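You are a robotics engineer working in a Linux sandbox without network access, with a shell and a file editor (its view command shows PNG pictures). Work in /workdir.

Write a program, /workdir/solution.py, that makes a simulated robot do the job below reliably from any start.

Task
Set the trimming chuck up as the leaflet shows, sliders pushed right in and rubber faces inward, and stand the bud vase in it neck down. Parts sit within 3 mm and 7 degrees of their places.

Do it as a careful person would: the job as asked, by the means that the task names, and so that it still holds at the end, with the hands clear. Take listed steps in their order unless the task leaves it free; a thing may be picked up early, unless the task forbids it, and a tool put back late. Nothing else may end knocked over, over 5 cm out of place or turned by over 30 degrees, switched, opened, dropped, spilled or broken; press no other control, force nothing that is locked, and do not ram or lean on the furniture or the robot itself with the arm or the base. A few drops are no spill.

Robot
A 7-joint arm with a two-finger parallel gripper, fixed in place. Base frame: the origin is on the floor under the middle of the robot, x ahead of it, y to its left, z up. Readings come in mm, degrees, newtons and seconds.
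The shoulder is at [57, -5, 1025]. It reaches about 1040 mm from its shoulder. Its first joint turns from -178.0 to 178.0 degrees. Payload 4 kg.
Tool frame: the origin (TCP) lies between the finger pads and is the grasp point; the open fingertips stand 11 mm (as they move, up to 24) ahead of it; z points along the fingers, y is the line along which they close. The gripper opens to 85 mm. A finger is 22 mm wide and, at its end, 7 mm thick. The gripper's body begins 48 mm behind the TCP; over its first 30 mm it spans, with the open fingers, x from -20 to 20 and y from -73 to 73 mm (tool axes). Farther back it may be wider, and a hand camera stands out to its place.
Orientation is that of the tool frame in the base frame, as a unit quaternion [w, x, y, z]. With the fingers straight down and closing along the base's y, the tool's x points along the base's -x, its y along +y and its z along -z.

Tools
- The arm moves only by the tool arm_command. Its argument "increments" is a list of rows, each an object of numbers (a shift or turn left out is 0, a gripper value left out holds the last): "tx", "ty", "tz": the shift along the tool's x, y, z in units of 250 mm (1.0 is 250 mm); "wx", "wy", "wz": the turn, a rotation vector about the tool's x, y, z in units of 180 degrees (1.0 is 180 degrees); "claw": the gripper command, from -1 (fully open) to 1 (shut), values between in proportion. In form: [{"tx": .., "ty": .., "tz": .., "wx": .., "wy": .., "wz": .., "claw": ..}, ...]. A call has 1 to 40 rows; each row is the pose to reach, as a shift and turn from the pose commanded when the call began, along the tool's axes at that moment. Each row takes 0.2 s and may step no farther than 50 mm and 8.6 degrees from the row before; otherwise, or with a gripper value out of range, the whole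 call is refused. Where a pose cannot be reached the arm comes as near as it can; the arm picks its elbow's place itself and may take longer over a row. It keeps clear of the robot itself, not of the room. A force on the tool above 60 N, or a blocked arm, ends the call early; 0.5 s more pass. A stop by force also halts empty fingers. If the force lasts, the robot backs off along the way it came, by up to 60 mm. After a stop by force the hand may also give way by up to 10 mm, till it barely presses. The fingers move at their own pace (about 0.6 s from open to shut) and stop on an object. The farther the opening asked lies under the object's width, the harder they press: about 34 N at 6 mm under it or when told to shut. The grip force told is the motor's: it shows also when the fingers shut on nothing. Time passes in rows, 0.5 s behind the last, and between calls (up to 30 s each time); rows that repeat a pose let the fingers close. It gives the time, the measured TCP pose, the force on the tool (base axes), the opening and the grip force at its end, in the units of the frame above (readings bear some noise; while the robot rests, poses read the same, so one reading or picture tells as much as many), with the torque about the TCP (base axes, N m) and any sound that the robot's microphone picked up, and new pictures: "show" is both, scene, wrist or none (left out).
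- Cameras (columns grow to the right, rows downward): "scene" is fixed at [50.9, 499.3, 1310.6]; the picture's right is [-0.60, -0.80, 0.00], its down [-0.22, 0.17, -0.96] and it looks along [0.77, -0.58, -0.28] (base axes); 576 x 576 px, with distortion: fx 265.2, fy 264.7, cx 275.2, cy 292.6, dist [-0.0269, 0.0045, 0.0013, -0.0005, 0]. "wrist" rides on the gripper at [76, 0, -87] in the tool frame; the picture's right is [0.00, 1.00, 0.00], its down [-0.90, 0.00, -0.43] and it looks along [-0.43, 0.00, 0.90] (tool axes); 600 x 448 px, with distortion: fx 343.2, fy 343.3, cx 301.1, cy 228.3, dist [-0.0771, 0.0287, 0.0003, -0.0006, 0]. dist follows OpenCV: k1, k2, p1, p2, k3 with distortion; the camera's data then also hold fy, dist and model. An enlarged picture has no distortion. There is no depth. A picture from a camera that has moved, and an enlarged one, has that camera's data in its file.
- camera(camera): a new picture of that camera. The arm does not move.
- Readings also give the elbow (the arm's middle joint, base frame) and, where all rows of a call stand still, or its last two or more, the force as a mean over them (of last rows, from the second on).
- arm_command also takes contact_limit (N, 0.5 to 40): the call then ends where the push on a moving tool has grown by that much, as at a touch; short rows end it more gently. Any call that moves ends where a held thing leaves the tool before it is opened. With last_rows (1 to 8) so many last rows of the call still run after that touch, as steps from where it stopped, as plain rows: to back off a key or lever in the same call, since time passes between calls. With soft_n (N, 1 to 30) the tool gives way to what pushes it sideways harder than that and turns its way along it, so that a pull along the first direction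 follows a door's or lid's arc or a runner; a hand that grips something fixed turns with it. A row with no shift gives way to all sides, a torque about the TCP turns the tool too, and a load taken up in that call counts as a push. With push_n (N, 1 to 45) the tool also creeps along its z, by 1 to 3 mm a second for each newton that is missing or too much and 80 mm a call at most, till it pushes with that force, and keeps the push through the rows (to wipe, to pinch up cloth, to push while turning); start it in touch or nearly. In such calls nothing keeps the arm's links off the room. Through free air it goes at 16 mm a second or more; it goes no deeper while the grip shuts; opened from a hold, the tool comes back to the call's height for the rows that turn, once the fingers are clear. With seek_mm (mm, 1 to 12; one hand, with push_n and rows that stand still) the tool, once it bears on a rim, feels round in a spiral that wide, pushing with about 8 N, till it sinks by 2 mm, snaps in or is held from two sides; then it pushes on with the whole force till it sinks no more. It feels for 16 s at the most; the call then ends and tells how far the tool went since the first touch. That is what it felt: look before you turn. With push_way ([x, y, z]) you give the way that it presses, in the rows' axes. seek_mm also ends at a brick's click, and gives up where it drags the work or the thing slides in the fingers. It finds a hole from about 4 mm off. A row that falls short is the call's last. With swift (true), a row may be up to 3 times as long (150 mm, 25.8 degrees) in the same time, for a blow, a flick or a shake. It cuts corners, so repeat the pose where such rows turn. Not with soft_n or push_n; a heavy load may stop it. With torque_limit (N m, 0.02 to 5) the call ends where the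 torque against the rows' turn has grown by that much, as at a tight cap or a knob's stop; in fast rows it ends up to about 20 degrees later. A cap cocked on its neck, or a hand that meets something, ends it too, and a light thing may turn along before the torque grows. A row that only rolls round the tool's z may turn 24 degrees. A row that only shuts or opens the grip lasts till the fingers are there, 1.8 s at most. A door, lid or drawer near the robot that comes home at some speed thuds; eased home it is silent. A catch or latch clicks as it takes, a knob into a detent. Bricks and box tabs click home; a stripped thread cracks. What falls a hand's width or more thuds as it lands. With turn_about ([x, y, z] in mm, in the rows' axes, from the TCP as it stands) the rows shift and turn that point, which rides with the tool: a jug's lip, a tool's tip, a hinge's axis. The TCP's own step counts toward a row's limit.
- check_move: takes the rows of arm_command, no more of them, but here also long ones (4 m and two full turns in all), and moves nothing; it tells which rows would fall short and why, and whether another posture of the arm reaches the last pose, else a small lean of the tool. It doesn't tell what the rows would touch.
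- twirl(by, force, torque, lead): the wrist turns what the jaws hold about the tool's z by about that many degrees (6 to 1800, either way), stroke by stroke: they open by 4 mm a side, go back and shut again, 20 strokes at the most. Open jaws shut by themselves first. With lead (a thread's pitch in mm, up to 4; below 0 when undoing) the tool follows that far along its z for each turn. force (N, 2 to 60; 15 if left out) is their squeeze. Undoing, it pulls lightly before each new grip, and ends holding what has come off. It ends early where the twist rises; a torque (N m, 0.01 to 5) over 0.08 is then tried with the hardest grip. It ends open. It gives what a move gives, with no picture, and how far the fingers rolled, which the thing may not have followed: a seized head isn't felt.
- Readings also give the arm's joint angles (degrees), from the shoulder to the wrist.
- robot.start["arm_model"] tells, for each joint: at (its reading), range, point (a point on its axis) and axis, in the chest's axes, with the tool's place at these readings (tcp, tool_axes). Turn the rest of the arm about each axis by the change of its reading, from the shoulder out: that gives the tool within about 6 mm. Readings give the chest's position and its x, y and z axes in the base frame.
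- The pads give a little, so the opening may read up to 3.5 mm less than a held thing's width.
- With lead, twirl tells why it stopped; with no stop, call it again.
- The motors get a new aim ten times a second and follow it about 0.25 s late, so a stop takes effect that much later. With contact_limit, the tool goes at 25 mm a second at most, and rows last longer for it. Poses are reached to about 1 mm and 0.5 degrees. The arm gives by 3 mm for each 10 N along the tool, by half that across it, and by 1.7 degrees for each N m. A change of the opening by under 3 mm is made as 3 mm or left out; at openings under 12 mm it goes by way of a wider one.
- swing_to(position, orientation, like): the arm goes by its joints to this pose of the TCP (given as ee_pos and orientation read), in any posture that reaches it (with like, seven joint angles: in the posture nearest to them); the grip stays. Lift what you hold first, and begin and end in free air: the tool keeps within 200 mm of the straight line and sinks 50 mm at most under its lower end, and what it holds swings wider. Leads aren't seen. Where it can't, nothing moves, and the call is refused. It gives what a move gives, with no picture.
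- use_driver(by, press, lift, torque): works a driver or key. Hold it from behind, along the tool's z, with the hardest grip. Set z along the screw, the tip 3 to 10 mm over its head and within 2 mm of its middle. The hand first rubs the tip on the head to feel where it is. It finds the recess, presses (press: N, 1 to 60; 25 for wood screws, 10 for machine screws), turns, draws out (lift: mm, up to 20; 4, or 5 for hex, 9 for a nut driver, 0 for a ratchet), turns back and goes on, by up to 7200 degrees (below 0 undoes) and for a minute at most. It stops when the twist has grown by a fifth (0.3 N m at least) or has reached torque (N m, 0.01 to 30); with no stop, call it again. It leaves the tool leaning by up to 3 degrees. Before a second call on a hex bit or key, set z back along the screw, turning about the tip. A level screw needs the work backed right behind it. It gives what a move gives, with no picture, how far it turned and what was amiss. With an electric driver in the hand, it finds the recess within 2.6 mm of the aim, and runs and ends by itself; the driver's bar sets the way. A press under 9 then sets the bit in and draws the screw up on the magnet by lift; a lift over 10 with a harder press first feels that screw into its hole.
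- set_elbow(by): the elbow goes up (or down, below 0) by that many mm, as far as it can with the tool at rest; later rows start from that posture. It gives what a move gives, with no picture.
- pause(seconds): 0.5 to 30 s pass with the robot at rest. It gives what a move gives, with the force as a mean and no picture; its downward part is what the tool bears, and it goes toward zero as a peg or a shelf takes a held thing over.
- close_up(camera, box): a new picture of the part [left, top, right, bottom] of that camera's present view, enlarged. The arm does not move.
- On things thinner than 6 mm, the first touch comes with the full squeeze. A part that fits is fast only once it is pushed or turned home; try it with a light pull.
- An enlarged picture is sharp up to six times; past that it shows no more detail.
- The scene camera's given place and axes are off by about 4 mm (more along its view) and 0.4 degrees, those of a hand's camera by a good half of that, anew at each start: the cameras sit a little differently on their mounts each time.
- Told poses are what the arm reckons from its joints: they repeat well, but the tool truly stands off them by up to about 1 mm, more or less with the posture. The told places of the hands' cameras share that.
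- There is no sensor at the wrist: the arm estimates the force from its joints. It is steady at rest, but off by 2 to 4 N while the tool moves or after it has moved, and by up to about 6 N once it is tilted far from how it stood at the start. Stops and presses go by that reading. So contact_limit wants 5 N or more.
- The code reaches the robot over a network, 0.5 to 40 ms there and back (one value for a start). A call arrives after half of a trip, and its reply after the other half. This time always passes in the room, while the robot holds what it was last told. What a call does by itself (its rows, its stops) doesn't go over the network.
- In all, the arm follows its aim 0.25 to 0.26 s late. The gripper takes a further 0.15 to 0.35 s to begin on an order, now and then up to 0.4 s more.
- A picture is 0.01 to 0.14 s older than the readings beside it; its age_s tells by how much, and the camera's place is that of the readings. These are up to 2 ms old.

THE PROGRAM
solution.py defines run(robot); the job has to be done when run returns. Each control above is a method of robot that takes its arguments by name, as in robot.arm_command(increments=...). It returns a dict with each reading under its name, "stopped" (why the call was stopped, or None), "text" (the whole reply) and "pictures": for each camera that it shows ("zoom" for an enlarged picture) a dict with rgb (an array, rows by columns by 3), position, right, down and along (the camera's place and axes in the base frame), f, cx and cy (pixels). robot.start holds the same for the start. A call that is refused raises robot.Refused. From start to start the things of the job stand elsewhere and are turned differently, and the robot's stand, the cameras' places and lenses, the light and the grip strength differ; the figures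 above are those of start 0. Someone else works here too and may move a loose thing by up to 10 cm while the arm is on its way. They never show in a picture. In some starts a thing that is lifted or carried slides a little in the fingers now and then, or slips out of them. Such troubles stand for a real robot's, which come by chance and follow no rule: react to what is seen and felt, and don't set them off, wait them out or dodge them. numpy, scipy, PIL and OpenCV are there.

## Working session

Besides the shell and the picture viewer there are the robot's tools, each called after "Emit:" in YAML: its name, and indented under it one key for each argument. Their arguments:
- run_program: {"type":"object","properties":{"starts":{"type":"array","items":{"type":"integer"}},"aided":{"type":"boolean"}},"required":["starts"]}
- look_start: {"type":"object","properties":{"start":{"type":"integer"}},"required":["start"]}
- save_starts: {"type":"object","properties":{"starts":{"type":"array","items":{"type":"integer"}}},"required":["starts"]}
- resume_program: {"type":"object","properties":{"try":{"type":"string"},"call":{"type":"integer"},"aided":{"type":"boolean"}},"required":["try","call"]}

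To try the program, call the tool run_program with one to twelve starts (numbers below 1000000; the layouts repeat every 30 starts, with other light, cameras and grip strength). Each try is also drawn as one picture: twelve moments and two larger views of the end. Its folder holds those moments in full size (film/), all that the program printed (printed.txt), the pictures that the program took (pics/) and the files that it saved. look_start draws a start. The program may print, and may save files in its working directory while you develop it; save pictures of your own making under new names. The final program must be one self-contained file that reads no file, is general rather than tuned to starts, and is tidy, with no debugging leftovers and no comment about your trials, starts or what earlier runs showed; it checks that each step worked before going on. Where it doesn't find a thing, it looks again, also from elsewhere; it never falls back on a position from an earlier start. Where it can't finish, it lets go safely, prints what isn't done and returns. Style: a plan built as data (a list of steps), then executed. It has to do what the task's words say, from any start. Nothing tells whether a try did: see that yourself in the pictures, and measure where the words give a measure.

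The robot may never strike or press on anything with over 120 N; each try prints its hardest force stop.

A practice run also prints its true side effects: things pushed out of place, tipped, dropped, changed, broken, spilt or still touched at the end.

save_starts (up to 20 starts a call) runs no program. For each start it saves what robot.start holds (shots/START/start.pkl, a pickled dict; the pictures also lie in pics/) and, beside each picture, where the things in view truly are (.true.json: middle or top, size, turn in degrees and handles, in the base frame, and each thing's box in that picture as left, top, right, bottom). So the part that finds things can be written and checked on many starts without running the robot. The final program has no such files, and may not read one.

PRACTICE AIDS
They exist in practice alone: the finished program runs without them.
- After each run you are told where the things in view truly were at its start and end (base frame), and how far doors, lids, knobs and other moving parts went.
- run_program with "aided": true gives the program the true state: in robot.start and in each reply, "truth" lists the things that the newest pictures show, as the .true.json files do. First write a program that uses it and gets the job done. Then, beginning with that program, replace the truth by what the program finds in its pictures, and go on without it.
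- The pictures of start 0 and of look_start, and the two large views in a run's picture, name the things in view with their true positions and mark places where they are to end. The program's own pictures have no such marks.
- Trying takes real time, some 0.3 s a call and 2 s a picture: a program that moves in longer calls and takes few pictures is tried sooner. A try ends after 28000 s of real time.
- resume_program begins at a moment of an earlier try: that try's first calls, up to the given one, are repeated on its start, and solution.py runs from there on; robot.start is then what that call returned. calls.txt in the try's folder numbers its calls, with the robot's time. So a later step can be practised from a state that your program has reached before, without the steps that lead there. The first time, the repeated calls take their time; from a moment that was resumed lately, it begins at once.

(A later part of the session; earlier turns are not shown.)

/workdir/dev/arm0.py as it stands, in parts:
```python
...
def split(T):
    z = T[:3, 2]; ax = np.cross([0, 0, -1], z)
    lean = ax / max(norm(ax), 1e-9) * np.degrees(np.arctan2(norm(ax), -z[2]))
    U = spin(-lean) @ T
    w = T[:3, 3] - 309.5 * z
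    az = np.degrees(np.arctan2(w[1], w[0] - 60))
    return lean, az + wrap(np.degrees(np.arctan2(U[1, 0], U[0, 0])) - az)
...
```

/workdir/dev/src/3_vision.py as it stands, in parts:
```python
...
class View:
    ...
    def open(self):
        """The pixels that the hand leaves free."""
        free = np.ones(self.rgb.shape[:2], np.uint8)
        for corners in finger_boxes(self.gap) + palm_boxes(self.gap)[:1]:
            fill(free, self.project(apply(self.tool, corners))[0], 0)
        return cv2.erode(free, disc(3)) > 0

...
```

```bash
cd /workdir; for s in 237 5046; do echo == $s; python3 - <<E
import os,re
calls=[l.split() for l in open('/workdir/runs/046_start$s/calls.txt')]
pics=sorted(f for f in os.listdir('/workdir/runs/046_start$s/pics') if f.endswith('png') and not f.startswith('000'))
shots=[c for c in calls if c[-1] in('camera','close_up')]
print(len(shots),len(pics))
print([(c[0],p[:-4]) for c,p in zip(shots,pics)][12:36])
E
done
python3 - <<'E'
from PIL import Image
d='/workdir/runs/046_start1002/pics/'
fs=['236_zoom','244_wrist','247_wrist','272_zoom','274_zoom','280_zoom']
o=Image.new('RGB',(400*3,300*2))
for k,f in enumerate(fs): o.paste(Image.open(d+f+'.png').resize((400,300)),(400*(k%3),300*(k//3)))
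o.save('/workdir/pics/a.png')
E
```

```text
== 237
100 100
[('36', '045_wrist'), ('38', '047_wrist'), ('40', '049_wrist'), ('43', '053_wrist'), ('46', '057_wrist'), ('49', '060_wrist'), ('51', '063_zoom'), ('53', '065_zoom'), ('55', '068_zoom'), ('57', '070_zoom'), ('59', '073_zoom'), ('62', '077_zoom'), ('66', '082_zoom'), ('69', '085_zoom'), ('70', '086_zoom'), ('78', '096_zoom'), ('82', '101_zoom'), ('86', '105_zoom'), ('89', '109_zoom'), ('90', '110_zoom'), ('98', '119_zoom'), ('101', '122_zoom'), ('105', '127_zoom'), ('108', '130_zoom')]
== 5046
93 93
[('34', '042_zoom'), ('37', '045_zoom'), ('38', '046_zoom'), ('46', '056_zoom'), ('49', '060_zoom'), ('53', '064_zoom'), ('56', '068_zoom'), ('57', '069_zoom'), ('65', '079_zoom'), ('68', '082_zoom'), ('75', '091_wrist'), ('77', '093_wrist'), ('79', '095_wrist'), ('81', '097_wrist'), ('83', '100_wrist'), ('86', '103_wrist'), ('88', '106_zoom'), ('90', '108_zoom'), ('92', '111_zoom'), ('94', '113_zoom'), ('97', '117_zoom'), ('100', '120_zoom'), ('104', '125_zoom'), ('107', '128_zoom')]
```

View /workdir/pics/a.png

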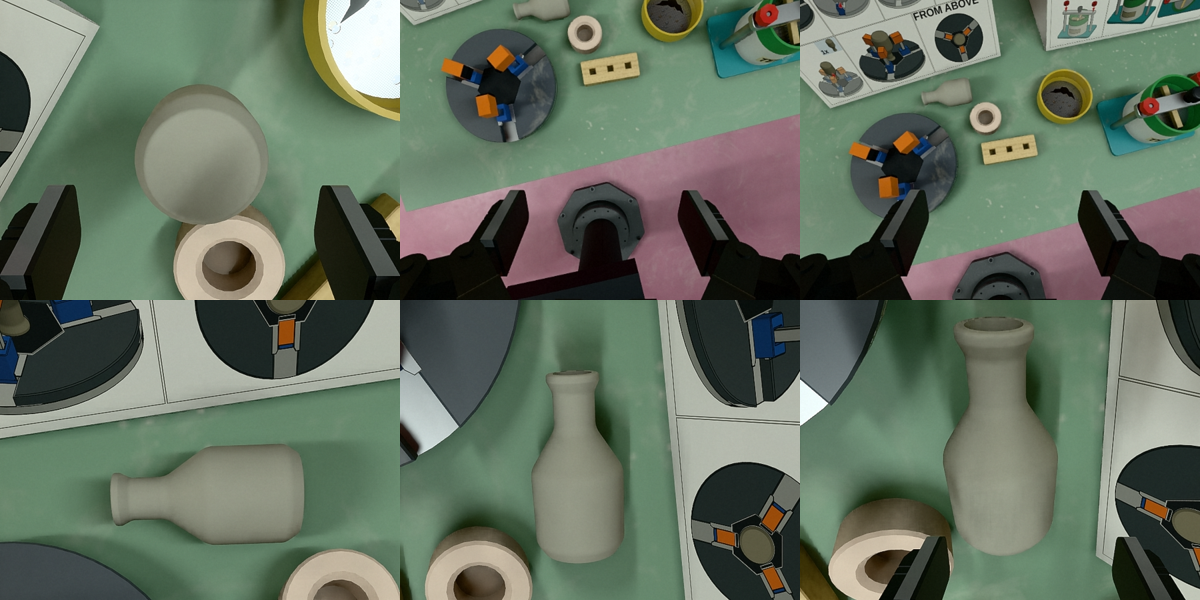

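```bash
cd /workdir; ls runs/046_start237/pics/*.png | head -16 | xargs -n1 basename | tr '\n' ' '; ls runs/046_start5046/pics/*.png | head -12 | xargs -n1 basename | tr '\n' ' '; python3 - <<'E'
from PIL import Image
import glob
def pics(s): return [f for f in sorted(glob.glob(f'/workdir/runs/046_start{s}/pics/*.png')) if '/000' not in f]
a,b=pics(237),pics(5046)
fs=[a[3],a[11],a[15],b[3],b[21],b[25]]
print([f[-14:] for f in fs])
o=Image.new('RGB',(500*3,374*2))
for k,f in enumerate(fs): o.paste(Image.open(f).resize((500,374)),(500*(k%3),374*(k//3)))
o.save('/workdir/pics/a.png')
E
```

```text
000_scene.png 000_wrist.png 006_wrist.png 008_wrist.png 011_wrist.png 013_wrist.png 015_wrist.png 017_wrist.png 021_zoom.png 024_zoom.png 026_zoom.png 029_zoom.png 032_zoom.png 036_zoom.png 045_wrist.png 047_wrist.png 000_scene.png 000_wrist.png 006_wrist.png 008_wrist.png 011_wrist.png 013_wrist.png 015_wrist.png 017_wrist.png 021_zoom.png 024_zoom.png 026_zoom.png 029_zoom.png ['/013_wrist.png', 's/036_zoom.png', '/053_wrist.png', '/013_wrist.png', 's/082_zoom.png', '/097_wrist.png']
```

View /workdir/pics/a.png

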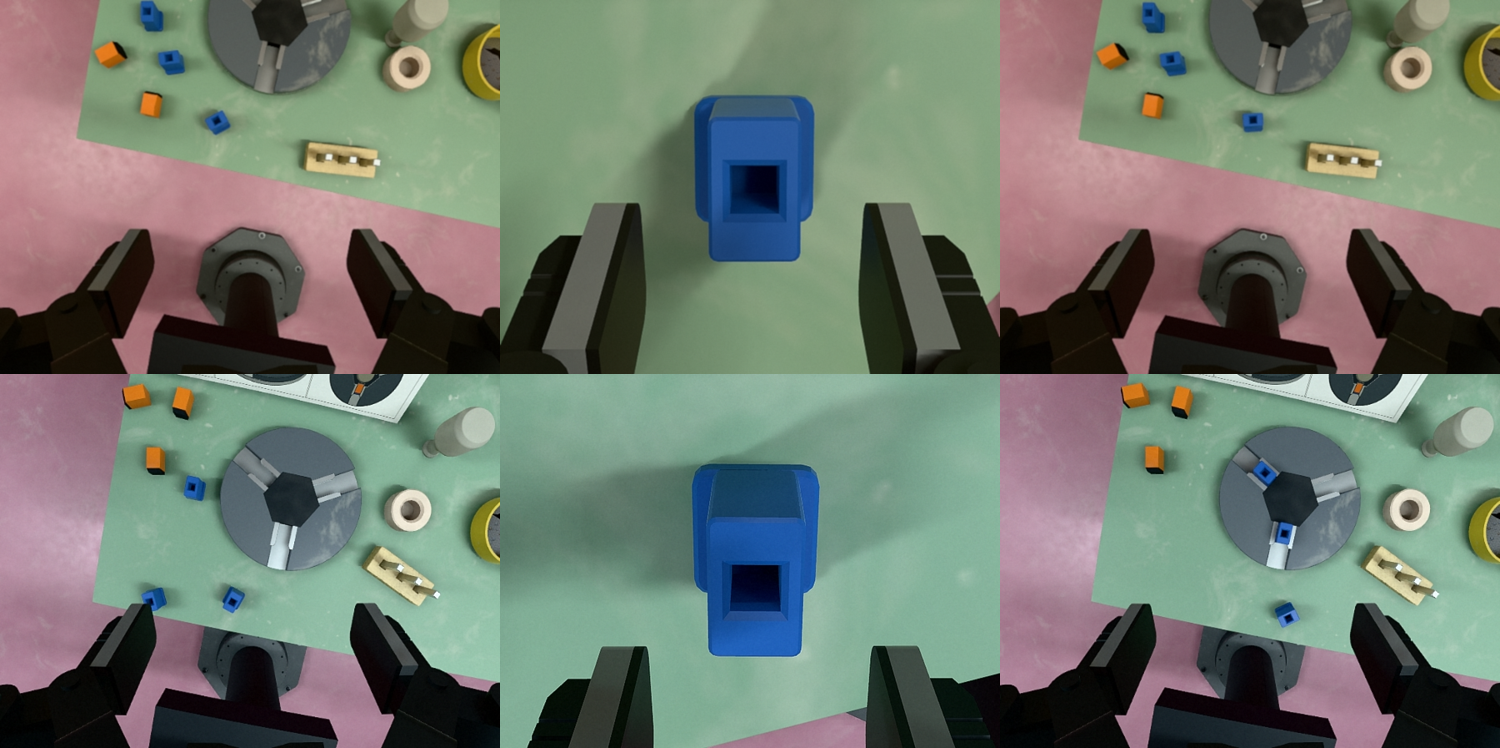

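Emit:
run_program:
  starts: [242,243,244,245,246,247,248,249,250,251,252,253]
  aided: false

```text
start 242: the program ran to its end; ended at 326 s after 245 calls; force stops 0; side effects: none; picture: runs/048_start242/film.png
truly, at the start (base frame, mm): chuck plate middle [676.0, 156.0, 753.0], turned -89.0 degrees; chuck slider middle [700.0, 417.0, 758.0], turned 10.0 degrees; square rod middle [520.0, -10.0, 781.0], turned -119.0 degrees; chuck jaw middle [601.0, 376.0, 754.0], turned 163.0 degrees; chuck slider middle [666.0, 309.0, 758.0], turned -93.0 degrees; square rod middle [503.0, -42.0, 781.0], turned -119.0 degrees; chuck jaw middle [477.0, 415.0, 754.0], turned -173.0 degrees; chuck slider middle [782.0, 389.0, 758.0], turned 28.0 degrees; square rod middle [485.0, -73.0, 781.0], turned -119.0 degrees; chuck jaw middle [747.0, 331.0, 754.0], turned -32.0 degrees; upturned bud vase middle [699.0, -70.0, 793.0], turned 68.0 degrees
truly, at the end (base frame, mm): chuck plate middle [676.0, 156.0, 753.0], turned -89.0 degrees; chuck slider middle [620.0, 156.0, 770.0], turned 1.0 degrees; square rod middle [706.0, 109.0, 803.0], turned -149.0 degrees; chuck jaw middle [699.0, 198.0, 836.0], turned 61.0 degrees; chuck slider middle [703.0, 206.0, 770.0], turned -119.0 degrees; square rod middle [621.0, 156.0, 803.0], turned -89.0 degrees; chuck jaw middle [629.0, 156.0, 836.0], turned -179.0 degrees; chuck slider middle [706.0, 109.0, 770.0], turned -59.0 degrees; chuck jaw middle [702.0, 116.0, 836.0], turned -59.0 degrees; upturned bud vase middle [677.0, 156.0, 820.0], turned 66.0 degrees; leaflet middle [928.0, 164.0, 873.0], turned -89.0 degrees; bisque collar middle [643.0, -53.0, 755.0], turned -65.0 degrees; rod block middle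 [502.0, -42.0, 752.0], turned -119.0 degrees
Done: the chuck is set up and the vase stands in it.

start 243: the program ran to its end; ended at 289 s after 229 calls; force stops 0; side effects: none; picture: runs/048_start243/film.png
truly, at the start (base frame, mm): chuck plate middle [620.0, 155.0, 753.0], turned -90.0 degrees; chuck slider middle [573.0, 392.0, 758.0], turned -143.0 degrees; square rod middle [487.0, -37.0, 781.0], turned -103.0 degrees; chuck jaw middle [430.0, 232.0, 754.0], turned 18.0 degrees; chuck slider middle [549.0, 319.0, 758.0], turned 55.0 degrees; square rod middle [479.0, -72.0, 781.0], turned -103.0 degrees; chuck jaw middle [479.0, 359.0, 754.0], turned -127.0 degrees; chuck slider middle [638.0, 326.0, 758.0], turned 32.0 degrees; square rod middle [471.0, -107.0, 781.0], turned -103.0 degrees; chuck jaw middle [719.0, 350.0, 754.0], turned 35.0 degrees; upturned bud vase middle [769.0, -80.0, 793.0], turned -8.0 degrees; red thumb nut middle [560.0, -315.0, 876.0], turned -90.0 degrees; brush bridge middle [560.0, -400.0, 853.0], turned -90.0 degrees; new screen middle [560.0, -400.0, 827.0], turned -90.0 degrees; red thumb nut middle [560.0, -485.0, 876.0], turned -90.0 degrees; strainer stand middle [560.0, -400.0, 811.0], turned -90.0 degrees
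truly, at the end (base frame, mm): chuck plate middle [620.0, 155.0, 753.0], turned -90.0 degrees; chuck slider middle [649.0, 107.0, 770.0], turned 120.0 degrees; chuck jaw middle [644.0, 196.0, 836.0], turned 60.0 degrees; chuck slider middle [564.0, 156.0, 770.0], turned 0.0 degrees; square rod middle [564.0, 156.0, 803.0], turned -90.0 degrees; chuck jaw middle [573.0, 156.0, 836.0], turned -180.0 degrees; chuck slider middle [648.0, 204.0, 770.0], turned 60.0 degrees; square rod middle [648.0, 203.0, 803.0], turned -30.0 degrees; chuck jaw middle [645.0, 114.0, 836.0], turned -60.0 degrees; upturned bud vase middle [620.0, 155.0, 820.0], turned -6.0 degrees; leaflet middle [861.0, 216.0, 873.0], turned -91.0 degrees; bisque collar middle [645.0, -40.0, 755.0], turned -90.0 degrees; rod block middle [478.0, -72.0, 752.0], turned -103.0 degrees
Done: the chuck is set up and the vase stands in it.

start 244: the program ran to its end; ended at 648 s after 396 calls; force stops 0; side effects: none; picture: runs/048_start244/film.png
truly, at the start (base frame, mm): chuck plate middle [637.0, 165.0, 753.0], turned -94.0 degrees; chuck slider middle [448.0, 389.0, 758.0], turned 65.0 degrees; square rod middle [462.0, 4.0, 781.0], turned -98.0 degrees; chuck jaw middle [418.0, 163.0, 754.0], turned -56.0 degrees; chuck slider middle [687.0, 337.0, 758.0], turned 142.0 degrees; square rod middle [457.0, -32.0, 781.0], turned -98.0 degrees; chuck jaw middle [471.0, 333.0, 754.0], turned -147.0 degrees; chuck slider middle [619.0, 372.0, 758.0], turned 156.0 degrees; square rod middle [452.0, -67.0, 781.0], turned -98.0 degrees; chuck jaw middle [551.0, 328.0, 754.0], turned -114.0 degrees; upturned bud vase middle [586.0, -32.0, 793.0], turned -145.0 degrees; red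 thumb nut middle [560.0, -315.0, 876.0], turned -90.0 degrees; rod block middle [457.0, -32.0, 752.0], turned -98.0 degrees; bisque collar middle [645.0, -40.0, 755.0], turned -90.0 degrees; torn screen middle [650.0, -220.0, 760.0], turned -90.0 degrees; brush bridge middle [560.0, -400.0, 853.0], turned -90.0 degrees
truly, at the end (base frame, mm): chuck plate middle [637.0, 165.0, 753.0], turned -94.0 degrees; chuck slider middle [580.0, 169.0, 770.0], turned -4.0 degrees; square rod middle [462.0, 4.0, 781.0], turned -98.0 degrees; chuck jaw middle [418.0, 163.0, 754.0], turned -56.0 degrees; chuck slider middle [661.0, 114.0, 770.0], turned 115.0 degrees; square rod middle [457.0, -32.0, 781.0], turned -98.0 degrees; chuck jaw middle [471.0, 333.0, 754.0], turned -147.0 degrees; chuck slider middle [668.0, 211.0, 770.0], turned -124.0 degrees; square rod middle [452.0, -67.0, 781.0], turned -98.0 degrees; chuck jaw middle [551.0, 328.0, 754.0], turned -114.0 degrees; upturned bud vase middle [586.0, -32.0, 793.0], turned -145.0 degrees; bisque collar middle [645.0, -40.0, 755.0], turned -90.0 degrees; rod block middle [457.0, -32.0, 752.0], turned -98.0 degrees; leaflet middle [879.0, 176.0, 873.0], turned -89.0 degrees; torn screen middle [650.0, -220.0, 760.0], turned -90.0 degrees
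Trouble: stopped in row 7: the held thing left the tool; the commanded pose is now the measured one.
Trouble: stopped in row 1: the held thing left the tool; the commanded pose is now the measured one.
Trouble: a pose is out of reach.
Trouble: a pose is out of reach.
Trouble: a pose is out of reach.
Trouble: a pose is out of reach.
Trouble: a pose is out of reach.
Trouble: a pose is out of reach.
Trouble: a pose is out of reach.
Trouble: a pose is out of reach.
Trouble: a pose is out of reach.
Not done: stand a rod in slider 1; stand a rod in slider 2; stand a rod in slider 3; put a jaw on rod 1, rubber face inward; put a jaw on rod 2, rubber face inward; put a jaw on rod 3, rubber face inward; stand the vase neck down between the jaws

start 245: the program ran to its end; ended at 607 s after 400 calls; force stops 0; side effects: none; picture: runs/048_start245/film.png
truly, at the start (base frame, mm): chuck plate middle [662.0, 4.0, 753.0], turned -93.0 degrees; chuck slider middle [556.0, 252.0, 758.0], turned 106.0 degrees; square rod middle [500.0, -159.0, 781.0], turned -87.0 degrees; chuck jaw middle [483.0, 93.0, 754.0], turned -111.0 degrees; chuck slider middle [535.0, 179.0, 758.0], turned 0.0 degrees; square rod middle [502.0, -195.0, 781.0], turned -87.0 degrees; chuck jaw middle [504.0, -23.0, 754.0], turned -15.0 degrees; chuck slider middle [621.0, 165.0, 758.0], turned -34.0 degrees; square rod middle [504.0, -231.0, 781.0], turned -87.0 degrees; chuck jaw middle [714.0, 192.0, 754.0], turned 129.0 degrees; upturned bud vase middle [665.0, -248.0, 793.0], turned -140.0 degrees; rod block middle [502.0, -195.0, 752.0], turned -87.0 degrees; red thumb nut middle [610.0, -465.0, 876.0], turned -90.0 degrees; bisque collar middle [658.0, -196.0, 755.0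], turned -113.0 degrees; brush bridge middle [610.0, -550.0, 853.0], turned -90.0 degrees; torn screen middle [700.0, -370.0, 760.0], turned -90.0 degrees
truly, at the end (base frame, mm): chuck plate middle [662.0, 4.0, 753.0], turned -93.0 degrees; chuck slider middle [694.0, 51.0, 770.0], turned 57.0 degrees; chuck jaw middle [615.0, 6.0, 836.0], turned 177.0 degrees; chuck slider middle [688.0, -46.0, 770.0], turned -63.0 degrees; square rod middle [606.0, 6.0, 803.0], turned -93.0 degrees; chuck jaw middle [689.0, 43.0, 836.0], turned 57.0 degrees; chuck slider middle [606.0, 7.0, 770.0], turned -3.0 degrees; square rod middle [694.0, 50.0, 803.0], turned -33.0 degrees; chuck jaw middle [683.0, -37.0, 836.0], turned -63.0 degrees; upturned bud vase middle [662.0, 4.0, 820.0], turned -141.0 degrees; leaflet middle [925.0, 5.0, 873.0], turned -90.0 degrees; bisque collar middle [658.0, -196.0, 755.0], turned -113.0 degrees; rod block middle [503.0, -195.0, 752.0], turned -87.0 degrees
Trouble: stopped in row 2: the held thing left the tool; the commanded pose is now the measured one.
Trouble: stopped in row 7: the held thing left the tool; the commanded pose is now the measured one.
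Trouble: stopped in row 5: the held thing left the tool; the commanded pose is now the measured one.
Trouble: stopped in row 1: the held thing left the tool; the commanded pose is now the measured one.
Done: the chuck is set up and the vase stands in it.

start 246: the program ran to its end; ended at 362 s after 277 calls; force stops 0; side effects: none; picture: runs/048_start246/film.png
truly, at the start (base frame, mm): chuck plate middle [570.0, 55.0, 753.0], turned -90.0 degrees; chuck slider middle [362.0, 247.0, 758.0], turned -154.0 degrees; square rod middle [500.0, -119.0, 781.0], turned -113.0 degrees; chuck jaw middle [588.0, 284.0, 754.0], turned 11.0 degrees; chuck slider middle [390.0, 115.0, 758.0], turned -18.0 degrees; square rod middle [486.0, -152.0, 781.0], turned -113.0 degrees; chuck jaw middle [688.0, 258.0, 754.0], turned -4.0 degrees; chuck slider middle [557.0, 213.0, 758.0], turned 1.0 degrees; square rod middle [472.0, -185.0, 781.0], turned -113.0 degrees; chuck jaw middle [684.0, 336.0, 754.0], turned -68.0 degrees; upturned bud vase middle [709.0, -163.0, 793.0], turned -95.0 degrees
truly, at the end (base frame, mm): chuck plate middle [570.0, 55.0, 753.0], turned -90.0 degrees; chuck slider middle [598.0, 104.0, 770.0], turned -120.0 degrees; chuck jaw middle [594.0, 96.0, 836.0], turned 60.0 degrees; chuck slider middle [599.0, 6.0, 770.0], turned -61.0 degrees; square rod middle [515.0, 56.0, 803.0], turned -90.0 degrees; chuck jaw middle [594.0, 15.0, 835.0], turned -61.0 degrees; chuck slider middle [514.0, 56.0, 770.0], turned 0.0 degrees; square rod middle [598.0, 103.0, 803.0], turned -30.0 degrees; chuck jaw middle [524.0, 56.0, 836.0], turned 180.0 degrees; upturned bud vase middle [571.0, 55.0, 820.0], turned -75.0 degrees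; leaflet middle [832.0, 115.0, 873.0], turned -90.0 degrees; bisque collar middle [595.0, -140.0, 755.0], turned -90.0 degrees; rod block middle [484.0, -151.0, 752.0], turned -114.0 degrees
Trouble: stopped in row 2: the held thing left the tool; the commanded pose is now the measured one.
Done: the chuck is set up and the vase stands in it.

start 247: the program ran to its end; ended at 350 s after 259 calls; force stops 0; side effects: none; picture: runs/048_start247/film.png
truly, at the start (base frame, mm): chuck plate middle [586.0, 211.0, 753.0], turned -178.0 degrees; chuck slider middle [366.0, 378.0, 758.0], turned 96.0 degrees; square rod middle [478.0, 43.0, 781.0], turned -101.0 degrees; chuck jaw middle [417.0, 444.0, 754.0], turned 145.0 degrees; chuck slider middle [588.0, 455.0, 758.0], turned 104.0 degrees; square rod middle [471.0, 8.0, 781.0], turned -101.0 degrees; chuck jaw middle [488.0, 410.0, 754.0], turned 111.0 degrees; chuck slider middle [572.0, 381.0, 758.0], turned -22.0 degrees; square rod middle [465.0, -27.0, 781.0], turned -101.0 degrees; chuck jaw middle [634.0, 398.0, 754.0], turned 11.0 degrees; upturned bud vase middle [597.0, 12.0, 799.0], turned -118.0 degrees; rod block middle [471.0, 8.0, 752.0], turned -101.0 degrees
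truly, at the end (base frame, mm): chuck plate middle [586.0, 211.0, 753.0], turned -178.0 degrees; chuck slider middle [636.0, 185.0, 770.0], turned 152.0 degrees; square rod middle [538.0, 182.0, 803.0], turned -148.0 degrees; chuck jaw middle [584.0, 259.0, 836.0], turned 92.0 degrees; chuck slider middle [583.0, 267.0, 770.0], turned 92.0 degrees; chuck jaw middle [628.0, 189.0, 836.0], turned -28.0 degrees; chuck slider middle [538.0, 181.0, 770.0], turned 32.0 degrees; chuck jaw middle [546.0, 187.0, 836.0], turned -148.0 degrees; upturned bud vase middle [586.0, 211.0, 820.0], turned -88.0 degrees; leaflet middle [828.0, 139.0, 873.0], turned -88.0 degrees; bisque collar middle [597.0, 12.0, 755.0], turned -118.0 degrees; rod block middle [469.0, 8.0, 752.0], turned -101.0 degrees
Trouble: the fingers missed the slider.
Done: the chuck is set up and the vase stands in it.

start 248: the program ran to its end; ended at 331 s after 243 calls; force stops 0; side effects: none; picture: runs/048_start248/film.png
truly, at the start (base frame, mm): chuck plate middle [670.0, 155.0, 753.0], turned -90.0 degrees; chuck slider middle [482.0, 321.0, 758.0], turned 177.0 degrees; square rod middle [555.0, -35.0, 781.0], turned -79.0 degrees; chuck jaw middle [561.0, 380.0, 754.0], turned -42.0 degrees; chuck slider middle [598.0, 308.0, 758.0], turned -6.0 degrees; square rod middle [562.0, -70.0, 781.0], turned -79.0 degrees; chuck jaw middle [749.0, 317.0, 754.0], turned -167.0 degrees; chuck slider middle [668.0, 338.0, 758.0], turned -98.0 degrees; square rod middle [569.0, -105.0, 781.0], turned -79.0 degrees; chuck jaw middle [762.0, 415.0, 754.0], turned 99.0 degrees; upturned bud vase middle [736.0, -94.0, 793.0], turned -75.0 degrees; rod block middle [562.0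, -70.0, 752.0], turned -79.0 degrees; bisque collar middle [695.0, -40.0, 755.0], turned -90.0 degrees
truly, at the end (base frame, mm): chuck plate middle [670.0, 155.0, 753.0], turned -90.0 degrees; chuck slider middle [699.0, 204.0, 770.0], turned -120.0 degrees; chuck jaw middle [695.0, 196.0, 836.0], turned 60.0 degrees; chuck slider middle [614.0, 155.0, 770.0], turned 0.0 degrees; square rod middle [614.0, 155.0, 803.0], turned 0.0 degrees; chuck jaw middle [623.0, 156.0, 836.0], turned 180.0 degrees; chuck slider middle [698.0, 106.0, 770.0], turned 120.0 degrees; square rod middle [699.0, 203.0, 803.0], turned -30.0 degrees; chuck jaw middle [693.0, 115.0, 836.0], turned -60.0 degrees; upturned bud vase middle [670.0, 156.0, 820.0], turned -110.0 degrees; leaflet middle [931.0, 164.0, 873.0], turned -89.0 degrees; bisque collar middle [695.0, -40.0, 755.0], turned -90.0 degrees; rod block middle [562.0, -70.0, 752.0], turned -79.0 degrees
Done: the chuck is set up and the vase stands in it.

start 249: the program ran to its end; ended at 357 s after 261 calls; force stops 0; side effects: none; picture: runs/048_start249/film.png
truly, at the start (base frame, mm): chuck plate middle [670.0, 105.0, 753.0], turned -90.0 degrees; chuck slider middle [613.0, 362.0, 758.0], turned 31.0 degrees; square rod middle [523.0, -59.0, 781.0], turned -74.0 degrees; chuck jaw middle [747.0, 288.0, 754.0], turned 131.0 degrees; chuck slider middle [587.0, 258.0, 758.0], turned -111.0 degrees; square rod middle [533.0, -93.0, 781.0], turned -74.0 degrees; chuck jaw middle [482.0, 134.0, 754.0], turned 105.0 degrees; chuck slider middle [671.0, 286.0, 758.0], turned 6.0 degrees; square rod middle [543.0, -128.0, 781.0], turned -74.0 degrees; chuck jaw middle [725.0, 384.0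, 754.0], turned 89.0 degrees; upturned bud vase middle [776.0, -65.0, 793.0], turned 177.0 degrees; rod block middle [533.0, -93.0, 752.0], turned -74.0 degrees; red thumb nut middle [610.0, -365.0, 876.0], turned -90.0 degrees; bisque collar middle [695.0, -90.0, 755.0], turned -90.0 degrees; torn screen middle [700.0, -270.0, 760.0], turned -90.0 degrees; brush bridge middle [610.0, -450.0, 853.0], turned -90.0 degrees
truly, at the end (base frame, mm): chuck plate middle [670.0, 105.0, 753.0], turned -90.0 degrees; chuck slider middle [614.0, 106.0, 770.0], turned 0.0 degrees; chuck jaw middle [694.0, 65.0, 835.0], turned -60.0 degrees; chuck slider middle [698.0, 55.0, 770.0], turned 120.0 degrees; square rod middle [614.0, 105.0, 803.0], turned 0.0 degrees; chuck jaw middle [694.0, 146.0, 836.0], turned 60.0 degrees; chuck slider middle [698.0, 154.0, 770.0], turned 60.0 degrees; square rod middle [698.0, 154.0, 803.0], turned -30.0 degrees; chuck jaw middle [623.0, 105.0, 836.0], turned -180.0 degrees; upturned bud vase middle [670.0, 106.0, 820.0], turned 179.0 degrees; leaflet middle [923.0, 121.0, 873.0], turned -90.0 degrees; bisque collar middle [695.0, -90.0, 755.0], turned -90.0 degrees; rod block middle [531.0, -94.0, 752.0], turned -74.0 degrees
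Done: the chuck is set up and the vase stands in it.

start 250: the program ran to its end; ended at 320 s after 239 calls; force stops 0; side effects: none; picture: runs/048_start250/film.png
truly, at the start (base frame, mm): chuck plate middle [691.0, 9.0, 753.0], turned -87.0 degrees; chuck slider middle [500.0, 130.0, 758.0], turned -119.0 degrees; square rod middle [508.0, -51.0, 781.0], turned -83.0 degrees; chuck jaw middle [480.0, 13.0, 754.0], turned 81.0 degrees; chuck slider middle [613.0, 207.0, 758.0], turned -28.0 degrees; square rod middle [512.0, -87.0, 781.0], turned -83.0 degrees; chuck jaw middle [561.0, 249.0, 754.0], turned -84.0 degrees; chuck slider middle [700.0, 168.0, 758.0], turned 49.0 degrees; square rod middle [516.0, -123.0, 781.0], turned -83.0 degrees; chuck jaw middle [764.0, 268.0, 754.0], turned 111.0 degrees; upturned bud vase middle [694.0, -183.0, 793.0], turned -96.0 degrees; rod block middle [512.0, -87.0, 752.0], turned -83.0 degrees; bisque collar middle [647.0, -208.0, 755.0], turned -61.0 degrees; red thumb nut middle [610.0, -465.0, 876.0], turned -90.0 degrees; torn screen middle [700.0, -370.0, 760.0], turned -90.0 degrees
truly, at the end (base frame, mm): chuck plate middle [691.0, 9.0, 753.0], turned -87.0 degrees; chuck slider middle [721.0, -39.0, 770.0], turned -58.0 degrees; square rod middle [635.0, 6.0, 803.0], turned -87.0 degrees; chuck jaw middle [716.0, -30.0, 836.0], turned -58.0 degrees; chuck slider middle [635.0, 6.0, 770.0], turned 3.0 degrees; square rod middle [717.0, 58.0, 803.0], turned -28.0 degrees; chuck jaw middle [713.0, 50.0, 836.0], turned 62.0 degrees; chuck slider middle [717.0, 59.0, 770.0], turned 62.0 degrees; chuck jaw middle [644.0, 7.0, 836.0], turned -177.0 degrees; upturned bud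 vase middle [691.0, 9.0, 820.0], turned -134.0 degrees; leaflet middle [929.0, 28.0, 873.0], turned -91.0 degrees; rod block middle [511.0, -87.0, 752.0], turned -84.0 degrees; bisque collar middle [647.0, -208.0, 755.0], turned -61.0 degrees
Done: the chuck is set up and the vase stands in it.

start 251: the program ran to its end; ended at 356 s after 263 calls; force stops 0; side effects: none; picture: runs/048_start251/film.png
truly, at the start (base frame, mm): chuck plate middle [675.0, 58.0, 753.0], turned -86.0 degrees; chuck slider middle [538.0, 233.0, 758.0], turned -101.0 degrees; square rod middle [552.0, -143.0, 781.0], turned -93.0 degrees; chuck jaw middle [510.0, 80.0, 754.0], turned 71.0 degrees; chuck slider middle [620.0, 212.0, 758.0], turned 88.0 degrees; square rod middle [550.0, -179.0, 781.0], turned -93.0 degrees; chuck jaw middle [650.0, 274.0, 754.0], turned -92.0 degrees; chuck slider middle [707.0, 221.0, 758.0], turned 139.0 degrees; square rod middle [548.0, -215.0, 781.0], turned -93.0 degrees; chuck jaw middle [805.0, 304.0, 754.0], turned -143.0 degrees; upturned bud vase middle [774.0, -193.0, 793.0], turned -132.0 degrees; rod block middle [550.0, -179.0, 752.0], turned -93.0 degrees; bisque collar middle [734.0, -156.0, 755.0], turned -88.0 degrees; leaflet middle [925.0, 55.0, 873.0], turned -90.0 degrees
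truly, at the end (base frame, mm): chuck plate middle [675.0, 58.0, 753.0], turned -86.0 degrees; chuck slider middle [619.0, 53.0, 770.0], turned -176.0 degrees; chuck jaw middle [697.0, 98.0, 836.0], turned 63.0 degrees; chuck slider middle [706.0, 10.0, 770.0], turned -56.0 degrees; square rod middle [620.0, 53.0, 803.0], turned -87.0 degrees; chuck jaw middle [629.0, 54.0, 836.0], turned -177.0 degrees; chuck slider middle [701.0, 108.0, 770.0], turned -116.0 degrees; chuck jaw middle [702.0, 18.0, 836.0], turned -56.0 degrees; upturned bud vase middle [675.0, 57.0, 820.0], turned -133.0 degrees; leaflet middle [925.0, 55.0, 873.0], turned -90.0 degrees; bisque collar middle [734.0, -156.0, 755.0], turned -88.0 degrees; rod block middle [550.0, -179.0, 752.0], turned -93.0 degrees
Done: the chuck is set up and the vase stands in it.

start 252: the program ran to its end; ended at 417 s after 288 calls; force stops 0; side effects: none; picture: runs/048_start252/film.png
truly, at the start (base frame, mm): chuck plate middle [638.0, 55.0, 753.0], turned -93.0 degrees; chuck slider middle [586.0, 222.0, 758.0], turned -73.0 degrees; square rod middle [619.0, -136.0, 781.0], turned -95.0 degrees; chuck jaw middle [533.0, 315.0, 754.0], turned 142.0 degrees; chuck slider middle [660.0, 262.0, 758.0], turned 30.0 degrees; square rod middle [616.0, -172.0, 781.0], turned -95.0 degrees; chuck jaw middle [762.0, 285.0, 754.0], turned -41.0 degrees; chuck slider middle [728.0, 227.0, 758.0], turned 45.0 degrees; square rod middle [613.0, -208.0, 781.0], turned -95.0 degrees; chuck jaw middle [475.0, 192.0, 754.0], turned 127.0 degrees; upturned bud vase middle [760.0, -199.0, 793.0], turned 48.0 degrees; red thumb nut middle [610.0, -415.0, 876.0], turned -90.0 degrees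; rod block middle [616.0, -172.0, 752.0], turned -95.0 degrees; bisque collar middle [695.0, -140.0, 755.0], turned -90.0 degrees; torn screen middle [700.0, -320.0, 760.0], turned -90.0 degrees; brush bridge middle [610.0, -500.0, 853.0], turned -90.0 degrees
truly, at the end (base frame, mm): chuck plate middle [638.0, 55.0, 753.0], turned -93.0 degrees; chuck slider middle [582.0, 58.0, 770.0], turned 177.0 degrees; chuck jaw middle [591.0, 58.0, 836.0], turned 177.0 degrees; chuck slider middle [669.0, 101.0, 770.0], turned 57.0 degrees; square rod middle [669.0, 101.0, 803.0], turned -33.0 degrees; chuck jaw middle [660.0, 14.0, 836.0], turned -63.0 degrees; chuck slider middle [664.0, 5.0, 770.0], turned 117.0 degrees; square rod middle [582.0, 58.0, 803.0], turned -93.0 degrees; chuck jaw middle [665.0, 94.0, 836.0], turned 57.0 degrees; upturned bud vase middle [638.0, 56.0, 820.0], turned 46.0 degrees; bisque collar middle [695.0, -140.0, 755.0], turned -90.0 degrees; leaflet middle [924.0, 5.0, 873.0], turned -86.0 degrees; rod block middle [614.0, -173.0, 752.0], turned -95.0 degrees
Trouble: the slider is no longer in the fingers.
Done: the chuck is set up and the vase stands in it.

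start 253: the program ran to its end; ended at 295 s after 229 calls; force stops 0; side effects: none; picture: runs/048_start253/film.png
truly, at the start (base frame, mm): chuck plate middle [637.0, 162.0, 753.0], turned -88.0 degrees; chuck slider middle [550.0, 339.0, 758.0], turned 43.0 degrees; square rod middle [493.0, -44.0, 781.0], turned -122.0 degrees; chuck jaw middle [434.0, 395.0, 754.0], turned 91.0 degrees; chuck slider middle [578.0, 406.0, 758.0], turned -47.0 degrees; square rod middle [474.0, -75.0, 781.0], turned -122.0 degrees; chuck jaw middle [487.0, 348.0, 754.0], turned -109.0 degrees; chuck slider middle [678.0, 415.0, 758.0], turned -160.0 degrees; square rod middle [455.0, -106.0, 781.0], turned -122.0 degrees; chuck jaw middle [692.0, 354.0, 754.0], turned 2.0 degrees; upturned bud vase middle [728.0, -46.0, 793.0], turned -119.0 degrees
truly, at the end (base frame, mm): chuck plate middle [637.0, 162.0, 753.0], turned -88.0 degrees; chuck slider middle [663.0, 212.0, 770.0], turned 62.0 degrees; chuck jaw middle [659.0, 204.0, 836.0], turned 62.0 degrees; chuck slider middle [581.0, 160.0, 770.0], turned 2.0 degrees; square rod middle [581.0, 161.0, 803.0], turned -88.0 degrees; chuck jaw middle [590.0, 161.0, 836.0], turned -178.0 degrees; chuck slider middle [668.0, 115.0, 770.0], turned 122.0 degrees; square rod middle [663.0, 211.0, 803.0], turned -118.0 degrees; chuck jaw middle [663.0, 123.0, 836.0], turned -58.0 degrees; upturned bud vase middle [637.0, 162.0, 820.0], turned -111.0 degrees; leaflet middle [875.0, 155.0, 873.0], turned -90.0 degrees; bisque collar middle [645.0, -40.0, 755.0], turned -90.0 degrees; rod block middle [473.0, -75.0, 752.0], turned -122.0 degrees
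Done: the chuck is set up and the vase stands in it.
```

```bash
cd /workdir; awk 'NR>150' runs/048_start244/calls.txt | awk '{printf "%s:%s:%s ", $1,$2,substr($4,1,3)}' | fold -w 220; ls runs/048_start244 runs/048_start244/film
```

```text
151:261.0:arm 152:263.3:arm 153:264.6:arm 154:264.6:clo 155:265.6:arm 156:270.9:arm 157:271.0:clo 158:271.0:clo 159:272.1:arm 160:274.5:arm 161:275.4:arm 162:278.2:arm 163:279.1:arm 164:280.4:arm 165:281.5:arm 166:281.5:
clo 167:283.1:arm 168:287.2:arm 169:287.2:cam 170:289.0:set 171:290.2:arm 172:290.2:cam 173:298.4:swi 174:300.6:arm 175:300.6:cam 176:302.2:set 177:303.3:arm 178:303.4:cam 179:304.2:swi 180:306.0:arm 181:306.0:cam 182:30
7.3:set 183:308.4:arm 184:308.4:cam 185:310.2:set 186:312.3:arm 187:312.3:clo 188:320.2:swi 189:323.4:arm 190:324.2:arm 191:324.9:arm 192:325.6:arm 193:326.4:set 194:330.2:arm 195:330.2:cam 196:332.7:set 197:333.9:arm 19
8:333.9:cam 199:335.3:set 200:337.3:arm 201:337.3:cam 202:338.9:set 203:340.0:arm 204:340.0:cam 205:347.3:swi 206:349.4:arm 207:349.4:cam 208:355.2:swi 209:356.3:arm 210:356.3:cam 211:362.8:swi 212:365.1:arm 213:365.1:cl
o 214:366.4:set 215:369.6:arm 216:370.3:arm 217:371.1:arm 218:371.8:arm 219:372.8:set 220:376.5:arm 221:376.6:cam 222:379.1:set 223:380.1:arm 224:380.1:cam 225:381.2:set 226:383.1:arm 227:383.1:cam 228:384.7:set 229:385.
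9:arm 230:385.9:cam 231:387.0:set 232:388.9:arm 233:388.9:cam 234:390.6:set 235:391.7:arm 236:391.7:cam 237:399.3:swi 238:401.6:arm 239:401.6:clo 240:404.9:arm 241:405.6:arm 242:406.4:arm 243:407.1:arm 244:408.0:set 245:
411.9:arm 246:411.9:cam 247:414.7:set 248:415.9:arm 249:415.9:cam 250:424.2:swi 251:426.1:arm 252:426.1:cam 253:427.8:set 254:428.9:arm 255:428.9:cam 256:429.8:swi 257:431.5:arm 258:431.6:cam 259:432.8:set 260:434.1:arm 
261:434.1:cam 262:437.4:set 263:439.6:arm 264:439.6:clo 265:440.9:set 266:444.2:arm 267:445.0:arm 268:445.7:arm 269:446.4:arm 270:447.4:set 271:451.3:arm 272:451.4:cam 273:453.9:set 274:455.1:arm 275:455.1:cam 276:456.1:
set 277:458.8:arm 278:458.9:cam 279:460.4:set 280:461.5:arm 281:461.6:cam 282:462.6:set 283:464.3:arm 284:464.4:cam 285:465.9:set 286:467.8:arm 287:467.9:cam 288:475.0:swi 289:477.3:arm 290:477.4:clo 291:480.6:arm 292:48
1.3:arm 293:482.0:arm 294:482.8:arm 295:483.7:set 296:487.4:arm 297:487.4:cam 298:489.9:set 299:491.0:arm 300:491.1:cam 301:492.5:set 302:494.6:arm 303:494.6:cam 304:496.1:set 305:497.3:arm 306:497.3:cam 307:504.4:swi 30
8:506.6:arm 309:506.7:cam 310:512.4:swi 311:513.7:arm 312:513.7:cam 313:519.9:swi 314:522.0:arm 315:522.1:clo 316:525.3:arm 317:526.0:arm 318:526.8:arm 319:527.5:arm 320:528.4:set 321:532.1:arm 322:532.1:cam 323:534.6:se
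t 324:535.8:arm 325:535.8:cam 326:537.2:set 327:539.9:arm 328:540.0:cam 329:541.5:set 330:543.4:arm 331:543.4:cam 332:550.5:swi 333:552.6:arm 334:552.7:cam 335:558.4:swi 336:559.5:arm 337:559.6:cam 338:566.1:swi 339:568.
4:arm 340:568.4:clo 341:569.7:set 342:573.1:arm 343:573.8:arm 344:574.5:arm 345:575.2:arm 346:576.2:set 347:580.0:arm 348:580.0:cam 349:582.8:set 350:584.1:arm 351:584.1:cam 352:585.2:swi 353:587.4:arm 354:587.5:cam 355:
589.1:set 356:590.2:arm 357:590.2:cam 358:591.1:swi 359:593.0:arm 360:593.1:cam 361:594.3:set 362:595.5:arm 363:595.5:cam 364:598.8:set 365:601.1:arm 366:601.1:clo 367:602.4:set 368:605.8:arm 369:606.5:arm 370:607.2:arm 
371:607.9:arm 372:608.9:set 373:612.7:arm 374:612.7:cam 375:615.5:set 376:616.6:arm 377:616.6:cam 378:617.8:swi 379:620.5:arm 380:620.5:cam 381:622.1:set 382:623.3:arm 383:623.3:cam 384:624.1:swi 385:625.9:arm 386:625.9:
cam 387:627.2:set 388:629.4:arm 389:629.4:cam 390:632.8:set 391:635.0:arm 392:635.0:clo 393:642.9:swi 394:646.1:arm 395:646.8:arm 396:647.5:arm runs/048_start244:
calls.txt
film
film.png
pics
printed.txt
solution.py

runs/048_start244/film:
00_0s.png
01_33s.png
02_68s.png
03_91s.png
04_117s.png
05_150s.png
06_206s.png
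07_257s.png
08_320s.png
09_399s.png
10_532s.png
11_648s.png
```

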